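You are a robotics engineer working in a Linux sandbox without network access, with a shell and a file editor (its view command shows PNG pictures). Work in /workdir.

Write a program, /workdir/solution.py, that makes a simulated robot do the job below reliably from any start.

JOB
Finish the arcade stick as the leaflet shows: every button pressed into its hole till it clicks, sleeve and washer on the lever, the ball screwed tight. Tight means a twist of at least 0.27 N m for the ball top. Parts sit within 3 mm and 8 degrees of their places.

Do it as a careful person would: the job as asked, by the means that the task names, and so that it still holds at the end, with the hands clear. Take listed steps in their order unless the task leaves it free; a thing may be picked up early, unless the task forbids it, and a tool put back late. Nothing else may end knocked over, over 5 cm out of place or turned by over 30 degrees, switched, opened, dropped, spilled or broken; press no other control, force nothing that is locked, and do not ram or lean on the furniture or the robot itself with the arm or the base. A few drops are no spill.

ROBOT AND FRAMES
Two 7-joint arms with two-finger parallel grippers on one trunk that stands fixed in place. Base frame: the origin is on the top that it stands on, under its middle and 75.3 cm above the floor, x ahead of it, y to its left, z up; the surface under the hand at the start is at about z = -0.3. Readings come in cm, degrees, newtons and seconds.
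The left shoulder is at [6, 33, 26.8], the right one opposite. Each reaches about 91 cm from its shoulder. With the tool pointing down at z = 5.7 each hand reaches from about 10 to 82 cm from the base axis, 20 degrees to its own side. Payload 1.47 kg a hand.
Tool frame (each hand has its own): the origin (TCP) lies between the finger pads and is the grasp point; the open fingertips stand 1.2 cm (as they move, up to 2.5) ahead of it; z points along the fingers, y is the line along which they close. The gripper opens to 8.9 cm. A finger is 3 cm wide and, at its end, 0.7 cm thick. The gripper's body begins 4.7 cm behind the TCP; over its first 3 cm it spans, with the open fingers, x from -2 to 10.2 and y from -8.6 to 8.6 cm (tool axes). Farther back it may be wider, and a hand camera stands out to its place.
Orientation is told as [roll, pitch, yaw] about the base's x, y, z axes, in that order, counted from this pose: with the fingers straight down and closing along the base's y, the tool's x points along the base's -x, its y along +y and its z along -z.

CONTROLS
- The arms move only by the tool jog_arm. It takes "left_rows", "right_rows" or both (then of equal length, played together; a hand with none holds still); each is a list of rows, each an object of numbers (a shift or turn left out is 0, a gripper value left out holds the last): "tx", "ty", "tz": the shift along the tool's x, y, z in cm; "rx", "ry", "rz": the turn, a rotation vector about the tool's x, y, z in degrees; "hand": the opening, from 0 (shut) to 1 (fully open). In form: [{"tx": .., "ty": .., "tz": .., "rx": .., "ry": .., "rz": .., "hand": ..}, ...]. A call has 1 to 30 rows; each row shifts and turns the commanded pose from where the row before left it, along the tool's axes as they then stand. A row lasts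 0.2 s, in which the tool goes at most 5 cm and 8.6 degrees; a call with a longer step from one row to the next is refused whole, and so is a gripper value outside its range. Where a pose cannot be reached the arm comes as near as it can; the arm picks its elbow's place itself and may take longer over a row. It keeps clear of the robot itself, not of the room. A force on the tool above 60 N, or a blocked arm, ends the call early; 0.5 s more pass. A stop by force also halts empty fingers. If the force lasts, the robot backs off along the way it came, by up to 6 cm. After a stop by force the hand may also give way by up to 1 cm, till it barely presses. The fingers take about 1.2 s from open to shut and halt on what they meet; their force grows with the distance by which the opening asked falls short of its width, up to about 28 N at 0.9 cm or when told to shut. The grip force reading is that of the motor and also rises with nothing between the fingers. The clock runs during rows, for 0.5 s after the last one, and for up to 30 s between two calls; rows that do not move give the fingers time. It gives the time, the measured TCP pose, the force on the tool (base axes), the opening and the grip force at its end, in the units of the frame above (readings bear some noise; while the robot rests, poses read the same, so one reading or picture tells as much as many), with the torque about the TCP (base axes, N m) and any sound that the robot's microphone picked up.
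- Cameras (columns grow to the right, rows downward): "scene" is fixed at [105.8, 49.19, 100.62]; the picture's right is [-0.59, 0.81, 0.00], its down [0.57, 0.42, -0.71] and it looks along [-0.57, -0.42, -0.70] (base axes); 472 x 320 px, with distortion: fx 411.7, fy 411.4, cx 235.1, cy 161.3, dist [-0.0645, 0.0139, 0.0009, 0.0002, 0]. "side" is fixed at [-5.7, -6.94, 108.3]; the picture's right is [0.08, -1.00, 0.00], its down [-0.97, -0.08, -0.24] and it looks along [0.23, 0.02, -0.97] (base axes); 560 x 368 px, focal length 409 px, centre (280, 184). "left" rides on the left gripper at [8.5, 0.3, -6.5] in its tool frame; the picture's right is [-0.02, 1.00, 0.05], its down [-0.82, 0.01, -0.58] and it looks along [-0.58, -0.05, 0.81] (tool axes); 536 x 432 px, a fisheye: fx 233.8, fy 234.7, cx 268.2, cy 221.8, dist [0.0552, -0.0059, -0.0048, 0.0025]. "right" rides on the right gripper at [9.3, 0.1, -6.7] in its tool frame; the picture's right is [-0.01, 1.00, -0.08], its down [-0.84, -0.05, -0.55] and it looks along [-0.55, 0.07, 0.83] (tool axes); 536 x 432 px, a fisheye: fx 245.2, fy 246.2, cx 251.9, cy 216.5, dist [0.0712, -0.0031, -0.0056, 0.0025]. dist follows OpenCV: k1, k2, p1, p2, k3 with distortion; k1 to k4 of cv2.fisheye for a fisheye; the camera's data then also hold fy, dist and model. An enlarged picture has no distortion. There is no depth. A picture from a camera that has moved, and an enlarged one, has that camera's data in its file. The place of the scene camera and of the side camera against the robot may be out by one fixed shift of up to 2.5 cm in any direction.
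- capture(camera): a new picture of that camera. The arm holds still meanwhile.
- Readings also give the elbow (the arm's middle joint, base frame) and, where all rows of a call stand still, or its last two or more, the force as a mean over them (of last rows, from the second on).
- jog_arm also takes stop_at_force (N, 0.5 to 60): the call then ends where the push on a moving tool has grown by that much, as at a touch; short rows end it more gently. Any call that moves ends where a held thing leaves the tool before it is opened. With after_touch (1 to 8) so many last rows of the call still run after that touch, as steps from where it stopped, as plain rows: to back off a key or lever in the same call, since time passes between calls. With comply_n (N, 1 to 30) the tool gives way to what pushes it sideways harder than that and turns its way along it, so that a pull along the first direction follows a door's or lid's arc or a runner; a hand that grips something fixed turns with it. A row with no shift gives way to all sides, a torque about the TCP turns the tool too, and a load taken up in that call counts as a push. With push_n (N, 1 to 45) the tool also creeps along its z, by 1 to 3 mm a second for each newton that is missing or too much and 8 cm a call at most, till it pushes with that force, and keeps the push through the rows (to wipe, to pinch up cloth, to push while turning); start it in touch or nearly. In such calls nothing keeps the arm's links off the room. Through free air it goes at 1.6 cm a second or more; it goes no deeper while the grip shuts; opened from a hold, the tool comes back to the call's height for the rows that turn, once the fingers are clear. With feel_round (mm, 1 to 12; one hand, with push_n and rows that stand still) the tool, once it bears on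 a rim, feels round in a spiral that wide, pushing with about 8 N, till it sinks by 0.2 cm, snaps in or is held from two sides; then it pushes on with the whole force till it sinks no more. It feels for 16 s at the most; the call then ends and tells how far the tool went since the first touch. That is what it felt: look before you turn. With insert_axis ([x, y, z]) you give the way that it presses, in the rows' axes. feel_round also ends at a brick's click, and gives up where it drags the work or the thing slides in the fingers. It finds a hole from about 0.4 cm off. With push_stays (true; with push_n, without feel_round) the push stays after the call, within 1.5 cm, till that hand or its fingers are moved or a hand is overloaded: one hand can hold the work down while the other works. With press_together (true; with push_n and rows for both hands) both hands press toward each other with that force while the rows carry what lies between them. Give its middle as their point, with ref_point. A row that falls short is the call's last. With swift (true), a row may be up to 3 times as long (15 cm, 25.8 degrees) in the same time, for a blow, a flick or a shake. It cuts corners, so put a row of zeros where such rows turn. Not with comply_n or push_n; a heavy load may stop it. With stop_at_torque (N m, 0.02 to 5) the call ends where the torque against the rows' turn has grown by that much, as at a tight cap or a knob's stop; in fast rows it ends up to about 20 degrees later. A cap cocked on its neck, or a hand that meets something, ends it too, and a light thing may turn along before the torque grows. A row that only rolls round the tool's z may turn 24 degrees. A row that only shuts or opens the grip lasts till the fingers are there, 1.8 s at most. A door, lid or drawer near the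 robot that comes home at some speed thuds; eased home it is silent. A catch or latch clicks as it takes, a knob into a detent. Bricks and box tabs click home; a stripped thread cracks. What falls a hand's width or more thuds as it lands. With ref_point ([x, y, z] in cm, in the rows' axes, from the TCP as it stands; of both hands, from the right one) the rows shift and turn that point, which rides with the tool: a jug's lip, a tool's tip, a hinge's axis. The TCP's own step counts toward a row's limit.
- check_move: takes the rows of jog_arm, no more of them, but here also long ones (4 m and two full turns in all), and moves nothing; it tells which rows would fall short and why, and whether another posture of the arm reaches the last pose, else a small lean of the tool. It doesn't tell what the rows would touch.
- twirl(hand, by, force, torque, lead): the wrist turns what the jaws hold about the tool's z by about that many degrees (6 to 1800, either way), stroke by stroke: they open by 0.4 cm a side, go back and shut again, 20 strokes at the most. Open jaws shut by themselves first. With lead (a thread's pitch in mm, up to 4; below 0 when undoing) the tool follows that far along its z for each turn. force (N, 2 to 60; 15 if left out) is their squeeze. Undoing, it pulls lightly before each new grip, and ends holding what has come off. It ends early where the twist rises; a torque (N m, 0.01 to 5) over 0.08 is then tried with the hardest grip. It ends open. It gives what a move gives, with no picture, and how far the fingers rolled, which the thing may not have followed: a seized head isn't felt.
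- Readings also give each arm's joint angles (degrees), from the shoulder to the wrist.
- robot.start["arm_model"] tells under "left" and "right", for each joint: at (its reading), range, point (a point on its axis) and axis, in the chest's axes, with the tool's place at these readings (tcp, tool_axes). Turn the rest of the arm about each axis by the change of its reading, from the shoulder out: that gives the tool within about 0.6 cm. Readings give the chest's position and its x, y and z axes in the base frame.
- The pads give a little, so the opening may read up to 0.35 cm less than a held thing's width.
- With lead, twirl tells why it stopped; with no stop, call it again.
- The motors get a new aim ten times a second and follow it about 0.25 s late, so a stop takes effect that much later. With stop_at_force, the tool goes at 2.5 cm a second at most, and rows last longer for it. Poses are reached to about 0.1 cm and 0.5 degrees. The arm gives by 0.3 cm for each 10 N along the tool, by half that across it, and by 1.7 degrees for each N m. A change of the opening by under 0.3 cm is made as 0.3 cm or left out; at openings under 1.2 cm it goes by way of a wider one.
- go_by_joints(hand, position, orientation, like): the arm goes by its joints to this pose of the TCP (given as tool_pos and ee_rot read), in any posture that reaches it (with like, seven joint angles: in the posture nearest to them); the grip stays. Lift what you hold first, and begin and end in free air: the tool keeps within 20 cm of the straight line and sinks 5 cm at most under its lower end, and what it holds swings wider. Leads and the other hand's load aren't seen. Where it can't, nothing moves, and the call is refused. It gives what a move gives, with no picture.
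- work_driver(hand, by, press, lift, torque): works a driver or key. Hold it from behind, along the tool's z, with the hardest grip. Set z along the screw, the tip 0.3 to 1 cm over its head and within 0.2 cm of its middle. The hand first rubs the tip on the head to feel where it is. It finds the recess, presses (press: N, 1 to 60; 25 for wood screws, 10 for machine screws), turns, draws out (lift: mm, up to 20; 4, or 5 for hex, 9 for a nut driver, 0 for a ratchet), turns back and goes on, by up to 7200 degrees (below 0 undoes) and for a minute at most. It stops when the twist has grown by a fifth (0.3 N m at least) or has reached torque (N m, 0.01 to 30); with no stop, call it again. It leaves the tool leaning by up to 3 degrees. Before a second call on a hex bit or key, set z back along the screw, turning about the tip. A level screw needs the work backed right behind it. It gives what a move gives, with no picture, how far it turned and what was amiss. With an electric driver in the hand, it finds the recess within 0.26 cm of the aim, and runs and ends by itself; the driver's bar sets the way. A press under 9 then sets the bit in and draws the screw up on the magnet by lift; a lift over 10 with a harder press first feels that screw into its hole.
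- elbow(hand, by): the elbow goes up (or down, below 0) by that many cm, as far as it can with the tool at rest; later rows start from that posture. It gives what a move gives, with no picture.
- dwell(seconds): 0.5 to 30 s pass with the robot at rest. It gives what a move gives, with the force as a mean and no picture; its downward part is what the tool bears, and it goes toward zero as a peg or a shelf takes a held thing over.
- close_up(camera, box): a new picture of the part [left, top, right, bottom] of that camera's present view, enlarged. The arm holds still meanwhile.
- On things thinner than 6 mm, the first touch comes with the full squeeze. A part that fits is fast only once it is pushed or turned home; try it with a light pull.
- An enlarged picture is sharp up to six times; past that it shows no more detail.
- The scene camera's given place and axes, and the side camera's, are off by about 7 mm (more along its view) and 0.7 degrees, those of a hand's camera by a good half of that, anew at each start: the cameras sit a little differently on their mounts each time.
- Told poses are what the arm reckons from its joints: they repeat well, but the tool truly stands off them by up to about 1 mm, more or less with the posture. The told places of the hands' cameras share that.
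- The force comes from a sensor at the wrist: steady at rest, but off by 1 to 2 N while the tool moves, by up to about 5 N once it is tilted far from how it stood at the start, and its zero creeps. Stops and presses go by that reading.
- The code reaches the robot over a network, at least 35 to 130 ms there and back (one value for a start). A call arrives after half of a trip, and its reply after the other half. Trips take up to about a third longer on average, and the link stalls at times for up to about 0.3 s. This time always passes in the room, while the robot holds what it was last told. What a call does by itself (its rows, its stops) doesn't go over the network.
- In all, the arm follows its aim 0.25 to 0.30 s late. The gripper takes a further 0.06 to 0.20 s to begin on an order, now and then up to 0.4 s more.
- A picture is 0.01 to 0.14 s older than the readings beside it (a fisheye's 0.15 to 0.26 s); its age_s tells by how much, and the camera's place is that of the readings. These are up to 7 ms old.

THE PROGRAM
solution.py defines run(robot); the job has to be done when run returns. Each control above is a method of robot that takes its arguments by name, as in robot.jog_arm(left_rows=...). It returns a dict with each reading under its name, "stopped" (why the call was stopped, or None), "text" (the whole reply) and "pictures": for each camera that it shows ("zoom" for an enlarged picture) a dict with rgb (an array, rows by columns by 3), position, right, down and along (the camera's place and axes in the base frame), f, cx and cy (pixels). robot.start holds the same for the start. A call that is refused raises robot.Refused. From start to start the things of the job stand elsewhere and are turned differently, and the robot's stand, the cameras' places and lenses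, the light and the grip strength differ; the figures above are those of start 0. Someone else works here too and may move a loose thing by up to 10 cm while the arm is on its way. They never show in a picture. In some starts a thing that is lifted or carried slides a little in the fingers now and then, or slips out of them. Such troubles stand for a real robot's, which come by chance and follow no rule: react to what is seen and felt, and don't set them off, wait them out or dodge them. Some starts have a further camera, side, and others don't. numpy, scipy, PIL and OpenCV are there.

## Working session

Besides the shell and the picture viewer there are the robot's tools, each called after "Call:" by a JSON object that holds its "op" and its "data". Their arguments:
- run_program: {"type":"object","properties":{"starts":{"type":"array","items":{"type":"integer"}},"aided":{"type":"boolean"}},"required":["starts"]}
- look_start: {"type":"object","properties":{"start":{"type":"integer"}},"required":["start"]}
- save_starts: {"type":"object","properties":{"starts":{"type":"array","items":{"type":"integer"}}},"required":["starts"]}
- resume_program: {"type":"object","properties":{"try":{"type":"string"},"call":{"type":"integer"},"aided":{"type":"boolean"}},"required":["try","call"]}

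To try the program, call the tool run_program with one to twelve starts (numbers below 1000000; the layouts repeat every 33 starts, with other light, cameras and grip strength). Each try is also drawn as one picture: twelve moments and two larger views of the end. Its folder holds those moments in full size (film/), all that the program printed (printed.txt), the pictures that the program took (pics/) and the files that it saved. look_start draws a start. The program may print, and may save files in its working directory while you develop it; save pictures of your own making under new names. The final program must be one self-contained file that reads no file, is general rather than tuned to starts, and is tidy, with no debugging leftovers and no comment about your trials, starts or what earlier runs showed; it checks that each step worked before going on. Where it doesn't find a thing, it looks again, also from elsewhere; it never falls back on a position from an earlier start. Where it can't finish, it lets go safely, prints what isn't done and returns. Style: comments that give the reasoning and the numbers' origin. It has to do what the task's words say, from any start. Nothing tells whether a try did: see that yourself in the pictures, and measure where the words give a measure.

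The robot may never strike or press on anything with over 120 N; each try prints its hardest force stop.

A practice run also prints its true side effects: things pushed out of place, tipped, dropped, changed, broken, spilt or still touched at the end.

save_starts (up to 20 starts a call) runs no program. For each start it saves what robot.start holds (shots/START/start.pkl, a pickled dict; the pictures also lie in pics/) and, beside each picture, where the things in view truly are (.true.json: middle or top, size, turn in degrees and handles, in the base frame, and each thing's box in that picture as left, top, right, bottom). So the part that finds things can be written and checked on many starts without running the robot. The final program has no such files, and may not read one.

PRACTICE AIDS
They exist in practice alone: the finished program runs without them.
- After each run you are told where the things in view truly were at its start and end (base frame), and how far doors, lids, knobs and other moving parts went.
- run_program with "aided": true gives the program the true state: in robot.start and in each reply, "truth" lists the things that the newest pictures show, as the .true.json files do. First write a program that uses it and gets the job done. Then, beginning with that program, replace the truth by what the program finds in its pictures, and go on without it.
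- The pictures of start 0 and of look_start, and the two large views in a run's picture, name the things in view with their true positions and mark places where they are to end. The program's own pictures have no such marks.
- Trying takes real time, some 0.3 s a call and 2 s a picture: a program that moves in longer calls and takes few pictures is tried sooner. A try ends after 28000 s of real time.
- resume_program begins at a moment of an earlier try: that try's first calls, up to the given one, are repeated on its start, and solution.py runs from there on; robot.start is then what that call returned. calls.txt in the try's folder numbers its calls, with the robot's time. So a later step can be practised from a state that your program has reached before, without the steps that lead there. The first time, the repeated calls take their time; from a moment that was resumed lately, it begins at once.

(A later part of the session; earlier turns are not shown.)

Call:
{"op": "run_program", "data": {"starts": [48,56,92,3029,3027,3008,3015,3025,3031,3010,3023,3004], "aided": false}}

```text
start 48: the program ran to its end; ended at 1055 s after 636 calls; force stops 0; side effects: none; picture: runs/029_start48/film.png
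truly, at the start (base frame, cm): arcade stick case middle [56.2, 6.3, 4.5], turned 89.0 degrees; shaft sleeve middle [51.2, 31.3, 1.8], turned 120.0 degrees; dust washer middle [44.6, 29.1, 2.0], turned -89.0 degrees; large red pushbutton middle [59.5, 23.9, 2.0], turned -98.0 degrees; large yellow pushbutton middle [49.2, -16.9, 2.0], turned -130.0 degrees; large green pushbutton middle [72.4, -7.8, 2.0], turned -106.0 degrees; large blue pushbutton middle [63.8, -20.8, 2.0], turned -154.0 degrees; large blue pushbutton middle [70.2, 18.0, 2.0], turned 50.0 degrees; large red pushbutton middle [72.4, -2.0, 2.0], turned -159.0 degrees; large yellow pushbutton middle [48.7, 43.1, 1.1], turned -73.0 degrees; large green pushbutton middle [57.3, -13.4, 2.0], turned 57.0 degrees; small white pushbutton middle [63.9, 28.1, 2.0], turned 61.0 degrees; small orange pushbutton middle [40.1, -23.3, 1.1], turned 172.0 degrees; small orange pushbutton middle [74.0, 30.7, 1.1], turned 57.0 degrees; small white pushbutton middle [52.6, -24.0, 2.0], turned -46.0 degrees; ball top middle [70.2, -20.6, 2.3], turned 24.0 degrees
truly, at the end (base frame, cm): arcade stick case middle [56.3, 6.3, 4.5], turned 89.0 degrees; shaft sleeve middle [57.5, -1.4, 6.1], turned 164.0 degrees; dust washer middle [57.5, -1.5, 5.1], turned -41.0 degrees; large red pushbutton middle [59.4, 8.2, 4.5], turned -126.0 degrees; large yellow pushbutton middle [59.5, 11.7, 4.5], turned -59.0 degrees; large green pushbutton middle [55.8, 11.8, 4.5], turned -136.0 degrees; large blue pushbutton middle [60.6, 4.9, 4.5], turned -50.0 degrees; large blue pushbutton middle [56.5, 15.2, 4.5], turned 21.0 degrees; large red pushbutton middle [57.0, 4.9, 4.5], turned -59.0 degrees; large yellow pushbutton middle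 [55.8, 8.3, 4.5], turned -136.0 degrees; large green pushbutton middle [60.1, 15.1, 4.5], turned 71.0 degrees; small white pushbutton middle [50.7, 5.1, 4.5], turned 79.0 degrees; small orange pushbutton middle [50.8, 11.9, 4.5], turned -155.0 degrees; small orange pushbutton middle [50.7, 8.4, 4.5], turned 32.0 degrees; small white pushbutton middle [50.9, 15.3, 4.5], turned -18.0 degrees; ball top middle [57.4, -1.4, 8.8], turned -147.0 degrees
The arcade stick is finished.

start 56: the program ran to its end; ended at 1184 s after 729 calls; force stops 0; side effects: none; picture: runs/029_start56/film.png
truly, at the start (base frame, cm): arcade stick case middle [52.9, 7.9, 4.3], turned 100.0 degrees; shaft sleeve middle [44.3, -2.3, 1.7], turned -19.0 degrees; dust washer middle [42.4, 30.2, 1.8], turned -67.0 degrees; large red pushbutton middle [59.1, 34.5, 1.9], turned 73.0 degrees; large yellow pushbutton middle [60.1, -8.2, 1.9], turned 150.0 degrees; large green pushbutton middle [71.5, -2.5, 1.9], turned 108.0 degrees; large blue pushbutton middle [66.1, -7.9, 1.9], turned -95.0 degrees; large blue pushbutton middle [46.4, -8.6, 1.9], turned 175.0 degrees; large red pushbutton middle [56.3, 46.5, 0.9], turned -53.0 degrees; large yellow pushbutton middle [50.3, 37.0, 1.9], turned 163.0 degrees; large green pushbutton middle [77.1, -13.4, 0.9], turned -171.0 degrees; small white pushbutton middle [54.1, 26.5, 1.9], turned -24.0 degrees; small orange pushbutton middle [65.9, 11.0, 1.9], turned -114.0 degrees; small orange pushbutton middle [47.5, 29.8, 1.9], turned -37.0 degrees; small white pushbutton middle [78.4, -20.1, 0.9], turned -117.0 degrees; ball top middle [68.8, 43.0, 1.2], turned -69.0 degrees
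truly, at the end (base frame, cm): arcade stick case middle [52.7, 7.9, 4.3], turned 99.0 degrees; shaft sleeve middle [55.2, 0.6, 6.0], turned -84.0 degrees; dust washer middle [55.3, 0.6, 5.0], turned -40.0 degrees; large red pushbutton middle [55.4, 10.4, 4.4], turned 22.0 degrees; large yellow pushbutton middle [54.8, 13.8, 4.4], turned -170.0 degrees; large green pushbutton middle [51.2, 13.2, 4.4], turned 171.0 degrees; large blue pushbutton middle [51.2, 16.7, 4.4], turned -167.0 degrees; large blue pushbutton middle [57.2, 7.3, 4.4], turned 115.0 degrees; large red pushbutton middle [53.6, 6.7, 4.4], turned -32.0 degrees; large yellow pushbutton middle [51.8, 9.8, 4.4], turned 105.0 degrees; large green pushbutton middle [54.8, 17.3, 4.4], turned -110.0 degrees; small white pushbutton middle [47.3, 5.7, 4.4], turned 1.0 degrees; small orange pushbutton middle [46.2, 12.4, 4.4], turned -167.0 degrees; small orange pushbutton middle [46.8, 9.0, 4.4], turned -108.0 degrees; small white pushbutton middle [45.7, 15.8, 4.4], turned -176.0 degrees; ball top middle [55.2, 0.5, 8.6], turned -45.0 degrees
truly, parts that move: tape cover turns from 0 (shut) to 100 (open) degrees: -0 at the start, -0 to -0 on the way, -0 at the end; label printer text dial turns from 0 (shut) to 60 (open) degrees: 0 at the start, 0 to 0 on the way, 0 at the end
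The arcade stick is finished.

start 92: the program ran to its end; ended at 1142 s after 669 calls; force stops 0; side effects: none; picture: runs/029_start92/film.png
truly, at the start (base frame, cm): arcade stick case middle [41.5, -19.4, 4.6], turned 61.0 degrees; shaft sleeve middle [30.1, -13.6, 2.0], turned -108.0 degrees; dust washer middle [47.6, 2.8, 2.1], turned -141.0 degrees; large red pushbutton middle [29.4, -50.0, 2.1], turned -165.0 degrees; large yellow pushbutton middle [7.7, -44.9, 1.2], turned 168.0 degrees; large green pushbutton middle [49.8, -31.4, 2.1], turned -24.0 degrees; large blue pushbutton middle [60.5, -4.4, 2.1], turned 17.0 degrees; large blue pushbutton middle [33.0, -37.7, 2.1], turned -3.0 degrees; large red pushbutton middle [64.1, -21.8, 1.2], turned 162.0 degrees; large yellow pushbutton middle [56.6, -7.5, 2.1], turned 160.0 degrees; large green pushbutton middle [27.1, -53.5, 1.6], turned -159.0 degrees; small white pushbutton middle [67.4, -7.3, 2.1], turned -81.0 degrees; small orange pushbutton middle [26.6, -17.6, 2.1], turned 44.0 degrees; small orange pushbutton middle [50.6, -5.1, 2.1], turned -90.0 degrees; small white pushbutton middle [19.8, -28.7, 2.1], turned 0.0 degrees; ball top middle [52.2, 1.7, 2.4], turned -145.0 degrees
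truly, at the end (base frame, cm): arcade stick case middle [41.3, -19.6, 4.6], turned 60.0 degrees; shaft sleeve middle [38.6, -27.0, 6.3], turned -27.0 degrees; dust washer middle [38.8, -26.9, 5.3], turned -73.0 degrees; large red pushbutton middle [41.3, -21.1, 4.7], turned -95.0 degrees; large yellow pushbutton middle [41.8, -17.5, 4.7], turned -131.0 degrees; large green pushbutton middle [49.0, -13.6, 4.7], turned -92.0 degrees; large blue pushbutton middle [44.5, -23.0, 4.7], turned -3.0 degrees; large blue pushbutton middle [45.8, -11.7, 4.7], turned 45.0 degrees; large red pushbutton middle [45.0, -19.4, 4.7], turned -141.0 degrees; large yellow pushbutton middle [46.8, -16.3, 4.7], turned 161.0 degrees; large green pushbutton middle [43.6, -14.5, 4.7], turned -139.0 degrees; small white pushbutton middle [35.7, -17.9, 4.7], turned -31.0 degrees; small orange pushbutton middle [37.4, -15.0, 4.7], turned 1.0 degrees; small orange pushbutton middle [39.2, -11.9, 4.7], turned -90.0 degrees; small white pushbutton middle [40.9, -8.9, 4.7], turned -125.0 degrees; ball top middle [38.6, -27.0, 9.0], turned -99.0 degrees
The arcade stick is finished.

start 3029: the program ran to its end; ended at 1012 s after 656 calls; force stops 0; side effects: none; picture: runs/029_start3029/film.png
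truly, at the start (base frame, cm): arcade stick case middle [41.5, -19.4, 4.6], turned 61.0 degrees; shaft sleeve middle [30.1, -13.6, 2.0], turned -108.0 degrees; dust washer middle [47.6, 2.8, 2.1], turned -141.0 degrees; large red pushbutton middle [29.4, -50.0, 2.1], turned -165.0 degrees; large yellow pushbutton middle [7.7, -44.9, 1.2], turned 168.0 degrees; large green pushbutton middle [49.8, -31.4, 2.1], turned -24.0 degrees; large blue pushbutton middle [60.5, -4.4, 2.1], turned 17.0 degrees; large blue pushbutton middle [33.0, -37.7, 2.1], turned -3.0 degrees; large red pushbutton middle [64.1, -21.8, 1.2], turned 162.0 degrees; large yellow pushbutton middle [56.6, -7.5, 2.1], turned 160.0 degrees; large green pushbutton middle [27.1, -53.5, 1.6], turned -160.0 degrees; small white pushbutton middle [67.4, -7.3, 2.1], turned -81.0 degrees; small orange pushbutton middle [26.6, -17.6, 2.1], turned 44.0 degrees; small orange pushbutton middle [50.6, -5.1, 2.1], turned -90.0 degrees; small white pushbutton middle [19.8, -28.7, 2.1], turned 0.0 degrees; ball top middle [52.2, 1.7, 2.4], turned -145.0 degrees
truly, at the end (base frame, cm): arcade stick case middle [41.5, -19.4, 4.6], turned 61.0 degrees; shaft sleeve middle [38.9, -26.8, 6.3], turned -15.0 degrees; dust washer middle [38.8, -26.8, 5.3], turned -72.0 degrees; large red pushbutton middle [41.6, -20.9, 4.7], turned -91.0 degrees; large yellow pushbutton middle [42.1, -17.3, 4.7], turned 109.0 degrees; large green pushbutton middle [49.2, -13.3, 4.7], turned -105.0 degrees; large blue pushbutton middle [44.8, -22.7, 4.7], turned -51.0 degrees; large blue pushbutton middle [46.0, -11.5, 4.7], turned 48.0 degrees; large red pushbutton middle [45.3, -19.1, 4.7], turned -121.0 degrees; large yellow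 pushbutton middle [47.0, -16.1, 4.7], turned -172.0 degrees; large green pushbutton middle [43.8, -14.3, 4.7], turned -110.0 degrees; small white pushbutton middle [35.9, -17.8, 4.7], turned -21.0 degrees; small orange pushbutton middle [37.6, -14.8, 4.7], turned 14.0 degrees; small orange pushbutton middle [39.3, -11.8, 4.7], turned -61.0 degrees; small white pushbutton middle [41.0, -8.7, 4.7], turned -81.0 degrees; ball top middle [38.9, -26.8, 9.0], turned -100.0 degrees
The arcade stick is finished.

start 3027: the program ran to its end; ended at 1172 s after 657 calls; force stops 0; side effects: none; picture: runs/029_start3027/film.png
truly, at the start (base frame, cm): arcade stick case middle [45.4, 9.6, 3.9], turned 98.0 degrees; shaft sleeve middle [33.2, 0.5, -0.2], turned -81.0 degrees; dust washer middle [34.6, 29.4, 1.4], turned 77.0 degrees; large red pushbutton middle [50.8, 35.8, 1.4], turned -180.0 degrees; large yellow pushbutton middle [43.8, 30.6, 1.4], turned -61.0 degrees; large green pushbutton middle [66.9, 18.7, 0.5], turned -22.0 degrees; large blue pushbutton middle [61.8, -0.5, 1.4], turned 55.0 degrees; large blue pushbutton middle [34.5, -23.9, 0.5], turned 177.0 degrees; large red pushbutton middle [50.5, 45.2, 0.5], turned 145.0 degrees; large yellow pushbutton middle [66.4, -6.6, 1.4], turned 18.0 degrees; large green pushbutton middle [50.9, -11.2, 1.4], turned -77.0 degrees; small white pushbutton middle [46.5, -22.5, 1.4], turned -29.0 degrees; small orange pushbutton middle [52.2, 25.8, 1.4], turned -104.0 degrees; small orange pushbutton middle [57.5, -20.9, 1.4], turned 2.0 degrees; small white pushbutton middle [63.0, 9.8, 1.4], turned -142.0 degrees; ball top middle [27.0, 34.3, 0.8], turned 10.0 degrees
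truly, at the end (base frame, cm): arcade stick case middle [45.5, 9.6, 3.9], turned 98.0 degrees; shaft sleeve middle [47.8, 2.2, 5.6], turned -105.0 degrees; dust washer middle [47.8, 2.1, 4.6], turned 125.0 degrees; large red pushbutton middle [48.2, 12.1, 4.0], turned 171.0 degrees; large yellow pushbutton middle [47.8, 15.5, 4.0], turned -49.0 degrees; large green pushbutton middle [44.2, 15.0, 4.0], turned -20.0 degrees; large blue pushbutton middle [44.3, 18.5, 4.0], turned 44.0 degrees; large blue pushbutton middle [50.0, 8.9, 4.0], turned -164.0 degrees; large red pushbutton middle [46.4, 8.4, 4.0], turned 154.0 degrees; large yellow pushbutton middle [44.6, 11.6, 4.0], turned 40.0 degrees; large green pushbutton middle [47.9, 19.0, 4.0], turned -15.0 degrees; small white pushbutton middle [38.7, 17.8, 4.0], turned 1.0 degrees; small orange pushbutton middle [39.6, 10.9, 4.0], turned -93.0 degrees; small orange pushbutton middle [39.2, 14.3, 4.0], turned 40.0 degrees; small white pushbutton middle [40.1, 7.6, 4.0], turned -94.0 degrees; ball top middle [47.8, 2.2, 8.2], turned -19.0 degrees
The arcade stick is finished.

start 3008: the program did not end by itself; ended at 244 s after 206 calls; force stops 0; side effects: fs button11 is still touched; picture: runs/029_start3008/film.png
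truly, at the start (base frame, cm): arcade stick case middle [60.2, 14.8, 4.5], turned 100.0 degrees; shaft sleeve middle [49.7, 32.7, 1.9], turned 32.0 degrees; dust washer middle [46.4, 33.8, 2.0], turned -65.0 degrees; large red pushbutton middle [69.5, -19.2, 1.2], turned 63.0 degrees; large yellow pushbutton middle [50.5, -14.6, 1.4], turned -68.0 degrees; large green pushbutton middle [46.5, 17.9, 2.1], turned 14.0 degrees; large blue pushbutton middle [72.9, -7.7, 2.1], turned -1.0 degrees; large blue pushbutton middle [57.2, 39.4, 2.1], turned 96.0 degrees; large red pushbutton middle [61.7, -8.0, 2.1], turned 17.0 degrees; large yellow pushbutton middle [70.6, 40.8, 2.1], turned -147.0 degrees; large green pushbutton middle [73.4, 24.2, 2.1], turned 61.0 degrees; small white pushbutton middle [57.7, 29.5, 2.1], turned -97.0 degrees; small orange pushbutton middle [81.1, -17.0, 1.2], turned -78.0 degrees; small orange pushbutton middle [55.5, 43.2, 2.1], turned 26.0 degrees; small white pushbutton middle [50.1, -20.2, 1.2], turned 133.0 degrees; ball top middle [35.9, 45.6, 1.5], turned -41.0 degrees
truly, at the end (base frame, cm): arcade stick case middle [60.2, 14.8, 4.5], turned 100.0 degrees; shaft sleeve middle [49.7, 32.7, 1.9], turned 32.0 degrees; dust washer middle [46.4, 33.8, 2.0], turned -65.0 degrees; large red pushbutton middle [69.5, -19.2, 1.2], turned 63.0 degrees; large yellow pushbutton middle [50.5, -14.6, 1.4], turned -68.0 degrees; large green pushbutton middle [46.5, 17.9, 2.1], turned 14.0 degrees; large blue pushbutton middle [72.9, -7.7, 2.1], turned -1.0 degrees; large blue pushbutton middle [57.2, 39.4, 2.1], turned 96.0 degrees; large red pushbutton middle [61.7, -8.0, 2.1], turned 17.0 degrees; large yellow pushbutton middle [70.6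, 40.8, 2.1], turned -147.0 degrees; large green pushbutton middle [73.4, 24.2, 2.1], turned 61.0 degrees; small white pushbutton middle [57.7, 29.5, 2.1], turned -97.0 degrees; small orange pushbutton middle [81.1, -17.0, 1.2], turned -78.0 degrees; small orange pushbutton middle [55.5, 43.2, 2.1], turned 26.0 degrees; small white pushbutton middle [39.8, -28.4, 8.1], turned 166.0 degrees; ball top middle [35.9, 45.6, 1.5], turned -41.0 degrees

start 3015: the program ran to its end; ended at 1105 s after 708 calls; force stops 0; side effects: none; picture: runs/029_start3015/film.png
truly, at the start (base frame, cm): arcade stick case middle [54.2, 9.1, 4.1], turned 109.0 degrees; shaft sleeve middle [66.2, 29.8, 1.3], turned 64.0 degrees; dust washer middle [44.4, 31.2, 1.4], turned 83.0 degrees; large red pushbutton middle [53.4, -28.4, 0.5], turned -14.0 degrees; large yellow pushbutton middle [65.2, 44.0, 1.5], turned -28.0 degrees; large green pushbutton middle [79.5, -4.8, 0.5], turned 90.0 degrees; large blue pushbutton middle [57.4, 28.0, 1.5], turned -153.0 degrees; large blue pushbutton middle [65.2, -15.0, 1.5], turned 83.0 degrees; large red pushbutton middle [48.6, -20.1, 1.5], turned 94.0 degrees; large yellow pushbutton middle [69.2, 5.4, 1.5], turned -140.0 degrees; large green pushbutton middle [67.2, 18.5, 1.5], turned 150.0 degrees; small white pushbutton middle [71.8, -3.9, 1.5], turned 120.0 degrees; small orange pushbutton middle [51.0, 32.1, 1.5], turned -158.0 degrees; small orange pushbutton middle [36.7, 32.7, 0.5], turned -18.0 degrees; small white pushbutton middle [43.6, -24.1, 0.5], turned 106.0 degrees; ball top middle [38.3, 42.8, 0.8], turned -153.0 degrees
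truly, at the end (base frame, cm): arcade stick case middle [54.2, 9.1, 4.1], turned 108.0 degrees; shaft sleeve middle [58.1, 1.9, 5.8], turned 79.0 degrees; dust washer middle [58.2, 2.0, 4.8], turned 125.0 degrees; large red pushbutton middle [55.4, 8.0, 4.1], turned 59.0 degrees; large yellow pushbutton middle [55.5, 15.6, 4.1], turned -40.0 degrees; large green pushbutton middle [54.9, 19.3, 4.1], turned 75.0 degrees; large blue pushbutton middle [51.3, 18.0, 4.1], turned -131.0 degrees; large blue pushbutton middle [59.1, 9.2, 4.1], turned 145.0 degrees; large red pushbutton middle [56.6, 12.2, 4.1], turned 106.0 degrees; large yellow pushbutton middle [53.0, 11.0, 4.1], turned 142.0 degrees; large green pushbutton middle [51.8, 14.4, 4.1], turned 160.0 degrees; small white pushbutton middle [49.1, 5.9, 4.1], turned 144.0 degrees; small orange pushbutton middle [48.0, 9.3, 4.1], turned -136.0 degrees; small orange pushbutton middle [46.8, 12.7, 4.1], turned 31.0 degrees; small white pushbutton middle [45.7, 16.2, 4.1], turned -161.0 degrees; ball top middle [58.1, 1.9, 8.6], turned 12.0 degrees
The arcade stick is finished.

start 3025: the program ran to its end; ended at 1151 s after 719 calls; force stops 0; side effects: none; picture: runs/029_start3025/film.png
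truly, at the start (base frame, cm): arcade stick case middle [57.5, 11.3, 4.9], turned 103.0 degrees; shaft sleeve middle [52.3, 40.2, 2.1], turned -33.0 degrees; dust washer middle [45.1, 31.4, 2.2], turned 112.0 degrees; large red pushbutton middle [46.7, -28.4, 1.3], turned -22.0 degrees; large yellow pushbutton middle [60.8, 32.8, 2.3], turned 71.0 degrees; large green pushbutton middle [73.8, 11.7, 2.3], turned 160.0 degrees; large blue pushbutton middle [72.4, -6.7, 2.3], turned 102.0 degrees; large blue pushbutton middle [46.3, 40.8, 2.3], turned 2.0 degrees; large red pushbutton middle [59.7, 43.2, 2.3], turned 79.0 degrees; large yellow pushbutton middle [68.0, -19.8, 2.3], turned -15.0 degrees; large green pushbutton middle [48.7, -18.5, 2.3], turned -28.0 degrees; small white pushbutton middle [71.9, 29.4, 2.3], turned 84.0 degrees; small orange pushbutton middle [72.5, -21.6, 2.3], turned 132.0 degrees; small orange pushbutton middle [67.9, 25.8, 2.3], turned -1.0 degrees; small white pushbutton middle [47.1, -3.0, 2.3], turned -88.0 degrees; ball top middle [33.0, 37.0, 1.6], turned 80.0 degrees
truly, at the end (base frame, cm): arcade stick case middle [57.6, 11.3, 4.9], turned 103.0 degrees; shaft sleeve middle [60.7, 3.7, 6.6], turned -63.0 degrees; dust washer middle [60.7, 3.7, 5.6], turned 162.0 degrees; large red pushbutton middle [60.2, 14.1, 5.0], turned -42.0 degrees; large yellow pushbutton middle [56.5, 13.3, 5.0], turned 51.0 degrees; large green pushbutton middle [55.7, 16.8, 5.0], turned 109.0 degrees; large blue pushbutton middle [62.4, 11.0, 5.0], turned 123.0 degrees; large blue pushbutton middle [55.5, 20.5, 5.0], turned -8.0 degrees; large red pushbutton middle [58.6, 10.1, 5.0], turned 98.0 degrees; large yellow pushbutton middle [59.4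, 17.7, 5.0], turned -24.0 degrees; large green pushbutton middle [59.2, 21.4, 5.0], turned -8.0 degrees; small white pushbutton middle [49.7, 19.2, 5.0], turned 124.0 degrees; small orange pushbutton middle [50.5, 15.6, 5.0], turned 168.0 degrees; small orange pushbutton middle [51.3, 12.1, 5.0], turned -73.0 degrees; small white pushbutton middle [52.1, 8.6, 5.0], turned -67.0 degrees; ball top middle [60.7, 3.7, 9.4], turned -29.0 degrees
The arcade stick is finished.

start 3031: the program ran to its end; ended at 986 s after 607 calls; force stops 0; side effects: none; picture: runs/029_start3031/film.png
truly, at the start (base frame, cm): arcade stick case middle [44.5, 23.4, 4.4], turned 115.0 degrees; shaft sleeve middle [40.5, 7.4, 1.7], turned -106.0 degrees; dust washer middle [24.3, 39.9, 1.8], turned -60.0 degrees; large red pushbutton middle [51.8, -2.9, 1.9], turned -137.0 degrees; large yellow pushbutton middle [49.9, -12.6, 0.9], turned 173.0 degrees; large green pushbutton middle [29.8, 23.9, 1.9], turned -61.0 degrees; large blue pushbutton middle [56.8, 0.9, 1.9], turned 126.0 degrees; large blue pushbutton middle [67.0, -2.4, 0.9], turned 67.0 degrees; large red pushbutton middle [45.9, 47.1, 1.9], turned 147.0 degrees; large yellow pushbutton middle [19.2, 52.8, 1.1], turned 113.0 degrees; large green pushbutton middle [57.7, 12.5, 1.9], turned 70.0 degrees; small white pushbutton middle [52.8, 35.0, 1.9], turned -153.0 degrees; small orange pushbutton middle [30.6, 44.5, 1.9], turned -140.0 degrees; small orange pushbutton middle [66.9, 4.8, 1.9], turned 143.0 degrees; small white pushbutton middle [46.8, 6.2, 1.9], turned 16.0 degrees; ball top middle [40.8, 44.7, 2.2], turned 154.0 degrees
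truly, at the end (base frame, cm): arcade stick case middle [44.5, 23.4, 4.4], turned 115.0 degrees; shaft sleeve middle [49.1, 16.8, 6.1], turned -30.0 degrees; dust washer middle [49.0, 16.7, 5.1], turned -121.0 degrees; large red pushbutton middle [46.5, 26.6, 4.5], turned -166.0 degrees; large yellow pushbutton middle [45.0, 29.8, 4.5], turned 174.0 degrees; large green pushbutton middle [41.6, 28.2, 4.5], turned -113.0 degrees; large blue pushbutton middle [40.7, 31.6, 4.5], turned 153.0 degrees; large blue pushbutton middle [49.2, 24.0, 4.5], turned -34.0 degrees; large red pushbutton middle [45.8, 22.5, 4.5], turned 79.0 degrees; large yellow pushbutton middle [43.1, 25.0, 4.5], turned 110.0 degrees; large green pushbutton middle [44.0, 33.2, 4.5], turned 40.0 degrees; small white pushbutton middle [35.5, 29.2, 4.5], turned 171.0 degrees; small orange pushbutton middle [38.5, 22.8, 4.5], turned -132.0 degrees; small orange pushbutton middle [37.0, 26.0, 4.5], turned -156.0 degrees; small white pushbutton middle [39.9, 19.7, 4.5], turned 116.0 degrees; ball top middle [49.1, 16.9, 8.8], turned 150.0 degrees
The arcade stick is finished.

start 3010: the program ran to its end; ended at 1118 s after 679 calls; force stops 0; side effects: none; picture: runs/029_start3010/film.png
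truly, at the start (base frame, cm): arcade stick case middle [55.3, -6.6, 4.0], turned 80.0 degrees; shaft sleeve middle [40.6, 32.8, 0.4], turned 86.0 degrees; dust washer middle [50.9, 17.0, 1.5], turned -95.0 degrees; large red pushbutton middle [33.6, -31.3, 0.6], turned 168.0 degrees; large yellow pushbutton middle [63.9, 16.6, 1.5], turned 28.0 degrees; large green pushbutton middle [44.2, 3.6, 1.5], turned -121.0 degrees; large blue pushbutton middle [68.3, 0.0, 1.5], turned 48.0 degrees; large blue pushbutton middle [66.2, -28.6, 1.5], turned -179.0 degrees; large red pushbutton middle [73.6, -20.2, 0.7], turned 171.0 degrees; large yellow pushbutton middle [57.1, 28.1, 0.6], turned 19.0 degrees; large green pushbutton middle [57.0, -38.3, 1.5], turned 99.0 degrees; small white pushbutton middle [65.0, 6.6, 1.5], turned 21.0 degrees; small orange pushbutton middle [65.8, -43.9, 0.6], turned 38.0 degrees; small orange pushbutton middle [70.0, 27.7, 0.6], turned 29.0 degrees; small white pushbutton middle [65.1, -34.7, 1.5], turned -72.0 degrees; ball top middle [43.2, -36.2, 1.8], turned -146.0 degrees
truly, at the end (base frame, cm): arcade stick case middle [55.2, -6.7, 4.0], turned 81.0 degrees; shaft sleeve middle [55.2, -14.6, 5.7], turned 157.0 degrees; dust washer middle [55.2, -14.7, 4.7], turned -69.0 degrees; large red pushbutton middle [55.7, -8.2, 4.1], turned -169.0 degrees; large yellow pushbutton middle [59.1, -1.8, 4.1], turned -10.0 degrees; large green pushbutton middle [55.5, -1.2, 4.1], turned 128.0 degrees; large blue pushbutton middle [56.7, 2.2, 4.1], turned -40.0 degrees; large blue pushbutton middle [59.3, -8.8, 4.1], turned -80.0 degrees; large red pushbutton middle [58.6, -5.2, 4.1], turned 142.0 degrees; large yellow pushbutton middle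 [55.0, -4.6, 4.1], turned -29.0 degrees; large green pushbutton middle [60.3, 1.6, 4.1], turned 78.0 degrees; small white pushbutton middle [49.4, -7.1, 4.1], turned 100.0 degrees; small orange pushbutton middle [50.5, -0.4, 4.1], turned 80.0 degrees; small orange pushbutton middle [50.0, -3.8, 4.1], turned -7.0 degrees; small white pushbutton middle [51.1, 3.1, 4.1], turned -51.0 degrees; ball top middle [55.2, -14.6, 8.3], turned 44.0 degrees
The arcade stick is finished.

start 3023: the program ran to its end; ended at 956 s after 623 calls; force stops 0; side effects: none; picture: runs/029_start3023/film.png
truly, at the start (base frame, cm): arcade stick case middle [57.5, 3.2, 4.6], turned 85.0 degrees; shaft sleeve middle [45.0, 32.3, 1.9], turned -113.0 degrees; dust washer middle [47.5, 26.3, 2.1], turned 81.0 degrees; large red pushbutton middle [68.1, -24.4, 2.1], turned 92.0 degrees; large yellow pushbutton middle [74.4, -22.9, 2.1], turned -4.0 degrees; large green pushbutton middle [46.1, -19.7, 2.1], turned -166.0 degrees; large blue pushbutton middle [64.0, 36.4, 2.1], turned 71.0 degrees; large blue pushbutton middle [68.8, -11.6, 2.1], turned 105.0 degrees; large red pushbutton middle [59.2, 25.4, 2.1], turned 121.0 degrees; large yellow pushbutton middle [76.8, 27.7, 1.2], turned 81.0 degrees; large green pushbutton middle [76.4, -8.8, 1.5], turned -48.0 degrees; small white pushbutton middle [67.9, 23.2, 2.1], turned -112.0 degrees; small orange pushbutton middle [73.3, 15.7, 2.1], turned 115.0 degrees; small orange pushbutton middle [43.8, 8.2, 2.1], turned 57.0 degrees; small white pushbutton middle [70.1, 5.1, 2.1], turned -72.0 degrees; ball top middle [71.7, 28.9, 2.4], turned 171.0 degrees
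truly, at the end (base frame, cm): arcade stick case middle [57.3, 3.3, 4.6], turned 87.0 degrees; shaft sleeve middle [58.2, -4.5, 6.3], turned -19.0 degrees; dust washer middle [58.2, -4.5, 5.3], turned 128.0 degrees; large red pushbutton middle [60.5, 5.2, 4.7], turned 180.0 degrees; large yellow pushbutton middle [60.8, 8.7, 4.7], turned 38.0 degrees; large green pushbutton middle [57.1, 8.9, 4.7], turned -166.0 degrees; large blue pushbutton middle [61.7, 1.7, 4.7], turned -19.0 degrees; large blue pushbutton middle [57.9, 12.3, 4.7], turned 63.0 degrees; large red pushbutton middle [58.0, 1.9, 4.7], turned 140.0 degrees; large yellow pushbutton middle [56.9, 5.4, 4.7], turned -9.0 degrees; large green pushbutton middle [61.5, 12.1, 4.7], turned -88.0 degrees; small white pushbutton middle [51.5, 2.3, 4.7], turned -140.0 degrees; small orange pushbutton middle [51.8, 5.7, 4.7], turned 81.0 degrees; small orange pushbutton middle [52.0, 9.2, 4.7], turned 58.0 degrees; small white pushbutton middle [52.2, 12.7, 4.7], turned -129.0 degrees; ball top middle [58.2, -4.6, 9.0], turned -40.0 degrees
The arcade stick is finished.

start 3004: the program ran to its end; ended at 765 s after 708 calls; force stops 0; side effects: none; picture: runs/029_start3004/film.png
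truly, at the start (base frame, cm): arcade stick case middle [45.9, 27.5, 4.3], turned 125.0 degrees; shaft sleeve middle [26.6, 37.6, 1.5], turned 57.0 degrees; dust washer middle [24.9, 42.2, 1.7], turned -42.0 degrees; large red pushbutton middle [67.2, 1.8, 1.7], turned -171.0 degrees; large yellow pushbutton middle [45.6, -8.0, 0.7], turned -20.0 degrees; large green pushbutton middle [80.4, 16.1, 0.7], turned -134.0 degrees; large blue pushbutton middle [39.7, 45.1, 1.7], turned -118.0 degrees; large blue pushbutton middle [50.0, -8.4, 1.0], turned 114.0 degrees; large red pushbutton middle [16.3, 39.8, 0.7], turned 21.0 degrees; large yellow pushbutton middle [38.4, 56.7, 1.7], turned -28.0 degrees; large green pushbutton middle [70.7, 28.4, 0.7], turned 57.0 degrees; small white pushbutton middle [33.0, 25.3, 1.7], turned 136.0 degrees; small orange pushbutton middle [55.3, 8.3, 1.7], turned 5.0 degrees; small orange pushbutton middle [34.6, 52.2, 1.7], turned 112.0 degrees; small white pushbutton middle [73.8, 6.5, 1.7], turned -43.0 degrees; ball top middle [51.7, 41.4, 2.0], turned 82.0 degrees
truly, at the end (base frame, cm): arcade stick case middle [45.9, 27.5, 4.3], turned 125.0 degrees; shaft sleeve middle [26.6, 37.6, 1.5], turned 57.0 degrees; dust washer middle [24.9, 42.2, 1.7], turned -42.0 degrees; large red pushbutton middle [47.3, 26.8, 4.4], turned -91.0 degrees; large yellow pushbutton middle [45.6, -8.0, 0.7], turned -20.0 degrees; large green pushbutton middle [80.4, 16.1, 0.7], turned -134.0 degrees; large blue pushbutton middle [39.7, 45.1, 1.7], turned -118.0 degrees; large blue pushbutton middle [50.0, -8.4, 1.0], turned 114.0 degrees; large red pushbutton middle [16.3, 39.8, 0.7], turned 21.0 degrees; large yellow pushbutton middle [38.4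, 56.7, 1.7], turned -28.0 degrees; large green pushbutton middle [70.7, 28.4, 0.7], turned 57.0 degrees; small white pushbutton middle [35.6, 32.0, 4.4], turned -104.0 degrees; small orange pushbutton middle [39.7, 25.9, 4.4], turned 57.0 degrees; small orange pushbutton middle [37.6, 28.9, 4.4], turned 111.0 degrees; small white pushbutton middle [41.7, 23.0, 4.4], turned 56.0 degrees; ball top middle [51.7, 41.4, 2.0], turned 82.0 degrees
Stopped at upper button 2: it does not go in.  Not done: upper button 2, upper button 3, upper button 4, lower button 1, lower button 2, lower button 3, lower button 4, sleeve, washer, ball.
```

```bash
cd /workdir/runs; ls -la 029_start3008 | head -20; cat 029_start3008/printed.txt; tail -25 029_start3008/log.txt; tail -8 029_start3008/calls.txt; echo; echo ---48; ls -la 026_start48 | head; cat 026_start48/printed.txt;  tail -8 026_start48/log.txt; tail -5 026_start48/calls.txt
```

```text
total 52240
drwxr-xr-x  4 agent agent     4096 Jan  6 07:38 .
drwxr-xr-x 83 agent agent     4096 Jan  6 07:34 ..
-rw-r--r--  1 agent agent     4105 Jan  1  1970 calls.txt
drwxr-xr-x  2 agent agent     4096 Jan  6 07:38 film
-rw-r--r--  1 agent agent  1595943 Jan  1  1970 film.png
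-rw-r--r--  1 agent agent     2535 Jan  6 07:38 log.txt
drwxr-xr-x  2 agent agent    12288 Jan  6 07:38 pics
-rw-r--r--  1 agent agent        0 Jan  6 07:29 printed.txt
-rw-r--r--  1 agent agent 51052472 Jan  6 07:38 rec.pkl
-rw-r--r--  1 agent agent   126205 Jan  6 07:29 solution.py
-rw-r--r--  1 agent agent   671925 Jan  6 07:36 state197.pkl
[153] found 0 large button [73.52, 24.17, 1.9] 0.0 0.77 0.3 [49.0, 116.0, 55.0]
[153] found 0 large button [46.61, 17.97, 1.9] 0.0 0.74 0.28 [58.0, 126.0, 67.0]
[153] found 0 large button [57.28, 39.38, 1.9] 0.0 0.74 0.28 [57.0, 78.0, 143.0]
[153] found 0 large button [61.73, -8.0, 1.9] 0.0 0.73 0.23 [210.0, 49.0, 45.0]
[153] found 0 large button [69.5, -19.29, 0.97] 0.0 0.73 0.23 [196.0, 43.0, 37.0]
[153] found 0 washer [46.55, 33.86, 2.04] 0.0 0.71 0.34 [100.0, 87.0, 74.0]
[153] found 0 large button [72.92, -7.78, 1.9] 0.0 0.69 0.2 [62.0, 91.0, 178.0]
[153] found 0 small button [57.86, 29.48, 1.9] 0.0 0.68 0.43 [200.0, 177.0, 156.0]
[153] thread 0.0 [0.0, 0.0, 1.0]
[153] found 0 ball [36.07, 45.59, 1.28] 0.0 0.64 0.23 [158.0, 34.0, 31.0]
[153]    not 0 sleeve [49.83, 32.74, 1.77] 1.59 0.6
[153] found 1 large button [50.46, -14.59, 1.2] 83.18 0.79 0.34 [223.0, 167.0, 35.0]
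[153]    not 1 sleeve [55.27, -18.87, 0.5] 92.76 0.4
[153]    not 2 small button [49.99, -20.19, 0.74] 179.06 0.6
[153]    not 2 sleeve [49.83, 32.74, 1.77] 1.59 0.6
[153]    not 2 sleeve [45.14, 39.3, 1.69] 32.93 0.44
[153] CLOSER small button [49.99, -20.19, 0.74] 0.6
[164] found 2 small button [49.95, -20.22, 0.98] 177.81 0.64 0.38 [193.0, 178.0, 180.0]
[164] CLOSER sleeve [49.83, 32.74, 1.77] 0.6
[175] found 0 sleeve [49.84, 32.68, 1.75] 0.0 0.57 0.57 [91.0, 81.0, 73.0]
[197] touched [0.14, 0.18]
[197] recalibrated 0.16 [60.31, 14.79, 5.06] 97.13 [0.52, -0.14, -0.14, -0.15, -0.14, -0.26] [0.11, -0.05, -0.41, -0.05, 0.25, 0.41]
[197] PICK small button left [49.95, -20.22, 1.14] 177.81 lam 180.0 cost 1.94
[201] hover 0.69 [0.2, -0.04, 0.02] hue 3 
[204] gripped 0.01 [-0.1, 0.2, 0.2]
199 232.4 s go_by_joints
200 233.8 s jog_arm
201 233.8 s close_up
202 236.1 s jog_arm
203 239.1 s jog_arm
204 240.4 s jog_arm
205 242.2 s jog_arm
206 244.2 s go_by_joints

---48
total 38276
drwxr-xr-x  4 agent agent     4096 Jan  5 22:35 .
drwxr-xr-x 83 agent agent     4096 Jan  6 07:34 ..
-rw-r--r--  1 agent agent     3701 Jan  1  1970 calls.txt
drwxr-xr-x  2 agent agent     4096 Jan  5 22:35 film
-rw-r--r--  1 agent agent  1520970 Jan  1  1970 film.png
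-rw-r--r--  1 agent agent     2430 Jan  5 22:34 log.txt
drwxr-xr-x  2 agent agent    12288 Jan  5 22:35 pics
-rw-r--r--  1 agent agent        0 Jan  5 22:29 printed.txt
-rw-r--r--  1 agent agent 37502983 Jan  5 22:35 rec.pkl
[153]    not 2 ball [70.06, -20.59, 1.99] 0.0 0.57
[153]    not 2 ball [49.14, -16.85, 2.04] 0.0 0.48
[153]    not 2 large button [70.03, -20.65, 1.73] 16.64 0.41
[153] CLOSER large button [49.01, -16.78, 1.65] 0.6
[164] found 0 large button [48.92, -17.08, 2.03] 0.0 0.93 0.37 [172.0, 129.0, 14.0]
[164] CLOSER ball [70.06, -20.59, 1.99] 0.57
[173] thread 0.0 [0.0, 0.0, 1.0]
[173] found 0 ball [70.0, -20.85, 2.34] 0.0 0.68 0.68 [142.0, 25.0, 32.0]
182 182.9 s jog_arm
183 186.7 s go_by_joints
184 188.0 s jog_arm
185 190.1 s jog_arm
186 193.1 s go_by_joints
```

```bash
cd /workdir/runs; grep -n "DONE upper button 1" 029_start3004/log.txt; awk '/DONE upper button 1/{f=1} f' 029_start3004/log.txt | cut -c1-170 | head -120
```

```text
112:[510] DONE upper button 1 572.7
[510] DONE upper button 1 572.7
[510] PICK large button left [38.39, 56.69, 1.68] 0.0 lam 0.0 cost 1.06
[514] hover 0.83 [-0.02, -0.0, 0.01] hue 1 
[517] hover 0.84 [-0.03, 0.04, 0.02] hue 1 
[520] hover 0.94 [0.01, -0.03, 0.03] hue 2 
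[520] REPLAN
[520] PICK large button left [38.36, 56.71, 1.66] 0.0 lam 0.0 cost 1.07
[523] hover 0.94 [-0.01, 0.01, 0.04] hue 0 
[526] hover 0.95 [0.01, -0.01, 0.03] hue 1 
[529] hover 0.95 [0.02, 0.02, 0.03] hue 0 
[529] REPLAN
[529] PICK large button left [38.39, 56.72, 1.66] 0.0 lam 0.0 cost 1.07
[532] hover 0.94 [-0.03, -0.02, 0.04] hue 0 
[535] hover 0.95 [0.03, 0.03, 0.04] hue 1 
[538] hover 0.95 [-0.02, -0.02, 0.04] hue 0 
[538] REPLAN
[538] PICK large button left [38.36, 56.71, 1.66] 0.0 lam 0.0 cost 1.07
[541] hover 0.94 [-0.0, 0.0, 0.04] hue 0 
[544] hover 0.94 [0.01, 0.01, 0.04] hue 1 
[547] hover 0.95 [0.01, -0.03, 0.03] hue 0 
[547] REPLAN
[547] PICK large button left [38.38, 56.69, 1.66] 0.0 lam 0.0 cost 1.07
[550] hover 0.94 [-0.02, 0.02, 0.04] hue 0 
[553] hover 0.95 [0.01, 0.01, 0.04] hue 1 
[556] hover 0.95 [-0.01, -0.0, 0.04] hue 0 
[556] REPLAN
[556] PICK large button left [38.35, 56.72, 1.66] 0.0 lam 0.0 cost 1.07
[559] hover 0.94 [0.02, -0.0, 0.04] hue 0 
[562] hover 0.95 [-0.01, -0.02, 0.04] hue 1 
[565] hover 0.95 [0.0, 0.04, 0.04] hue 0 
[565] REPLAN
[565] PICK large button left [38.37, 56.74, 1.66] 0.0 lam 0.0 cost 1.07
[568] hover 0.94 [-0.03, -0.01, 0.04] hue 0 
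[571] hover 0.95 [-0.0, 0.0, 0.04] hue 1 
[574] hover 0.95 [0.03, 0.01, 0.03] hue 0 
[574] REPLAN
[574] PICK large button left [38.38, 56.74, 1.66] 0.0 lam 0.0 cost 1.07
[577] hover 0.94 [-0.03, -0.04, 0.04] hue 0 
[580] hover 0.94 [0.03, 0.02, 0.04] hue 1 
[583] hover 0.95 [-0.01, 0.0, 0.04] hue 0 
[583] REPLAN
[583] PICK large button left [38.36, 56.72, 1.66] 0.0 lam 0.0 cost 1.07
[586] hover 0.92 [-0.03, -0.02, 0.03] hue 0 
[589] hover 0.94 [0.03, 0.05, 0.04] hue 1 
[592] hover 0.95 [0.0, -0.04, 0.03] hue 0 
[592] REPLAN
[592] PICK large button left [38.36, 56.71, 1.66] 0.0 lam 0.0 cost 1.07
[595] hover 0.94 [-0.03, -0.01, 0.03] hue 0 
[598] hover 0.95 [0.02, 0.02, 0.03] hue 1 
[601] hover 0.94 [0.02, -0.01, 0.03] hue 0 
[601] REPLAN
[601] PICK large button left [38.38, 56.71, 1.66] 0.0 lam 0.0 cost 1.07
[604] hover 0.94 [0.01, 0.01, 0.03] hue 0 
[607] hover 0.95 [-0.03, 0.0, 0.04] hue 1 
[610] hover 0.95 [0.02, -0.01, 0.03] hue 0 
[610] REPLAN
[610] PICK large button left [38.38, 56.72, 1.66] 0.0 lam 0.0 cost 1.07
[613] hover 0.94 [-0.0, 0.0, 0.03] hue 0 
[616] hover 0.95 [-0.01, -0.01, 0.03] hue 1 
[619] hover 0.94 [0.0, 0.02, 0.03] hue 0 
[619] REPLAN
[619] PICK large button left [38.37, 56.73, 1.66] 0.0 lam 0.0 cost 1.07
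[622] hover 0.94 [-0.02, -0.02, 0.03] hue 0 
[625] hover 0.95 [0.01, 0.02, 0.04] hue 1 
[628] hover 0.95 [0.01, -0.0, 0.03] hue 0 
[628] REPLAN
[628] PICK large button left [38.38, 56.73, 1.66] 0.0 lam 0.0 cost 1.07
[631] hover 0.92 [-0.02, -0.01, 0.03] hue 0 
[634] hover 0.95 [0.01, -0.02, 0.04] hue 1 
[637] hover 0.95 [0.0, 0.0, 0.03] hue 0 
[637] REPLAN
[637] PICK large button left [38.37, 56.7, 1.66] 0.0 lam 0.0 cost 1.07
[640] hover 0.93 [-0.02, 0.02, 0.04] hue 0 
[643] hover 0.95 [0.01, 0.0, 0.04] hue 1 
[646] hover 0.95 [0.01, 0.01, 0.04] hue 0 
[646] REPLAN
[646] TROUBLE upper button 2 it does not go in
[649] case 0.87 [-0.04, 0.05, -0.01]
[653] case 0.95 [0.08, -0.02, 0.03]
[657] case 0.86 [-0.02, 0.05, -0.03]
[658] seated 0.42 [-0.04, -0.03, -0.33] 8.21 
[658] TROUBLE upper button 2 it does not go in
[661] case 0.87 [-0.08, -0.05, -0.0]
[665] case 0.94 [0.06, -0.02, 0.02]
[669] case 0.87 [-0.01, 0.08, -0.03]
[670] seated 0.45 [-0.04, -0.04, -0.31] 8.23 
[670] TROUBLE upper button 2 it does not go in
[673] case 0.85 [-0.05, -0.05, 0.0]
[677] case 0.96 [0.06, -0.04, 0.02]
[681] case 0.87 [-0.01, 0.09, -0.03]
[682] seated 0.3 [0.01, 0.1, -0.09] 5.24 
[682] TROUBLE upper button 2 it does not go in
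[685] case 0.87 [-0.03, -0.03, -0.0]
[689] case 0.95 [0.06, -0.06, 0.03]
[693] case 0.9 [-0.02, 0.1, -0.02]
[694] seated 0.46 [-0.06, -0.07, -0.29] 7.07 
[694] TROUBLE upper button 2 it does not go in
[697] case 0.85 [-0.05, -0.05, -0.01]
[701] case 0.95 [0.04, -0.02, 0.02]
[705] case 0.88 [-0.0, 0.08, -0.03]
[706] seated 0.25 [0.02, 0.13, -0.06] 1.94 
[706] TROUBLE upper button 2 it does not go in
[708] real 1158.31 cpu 66.27
```

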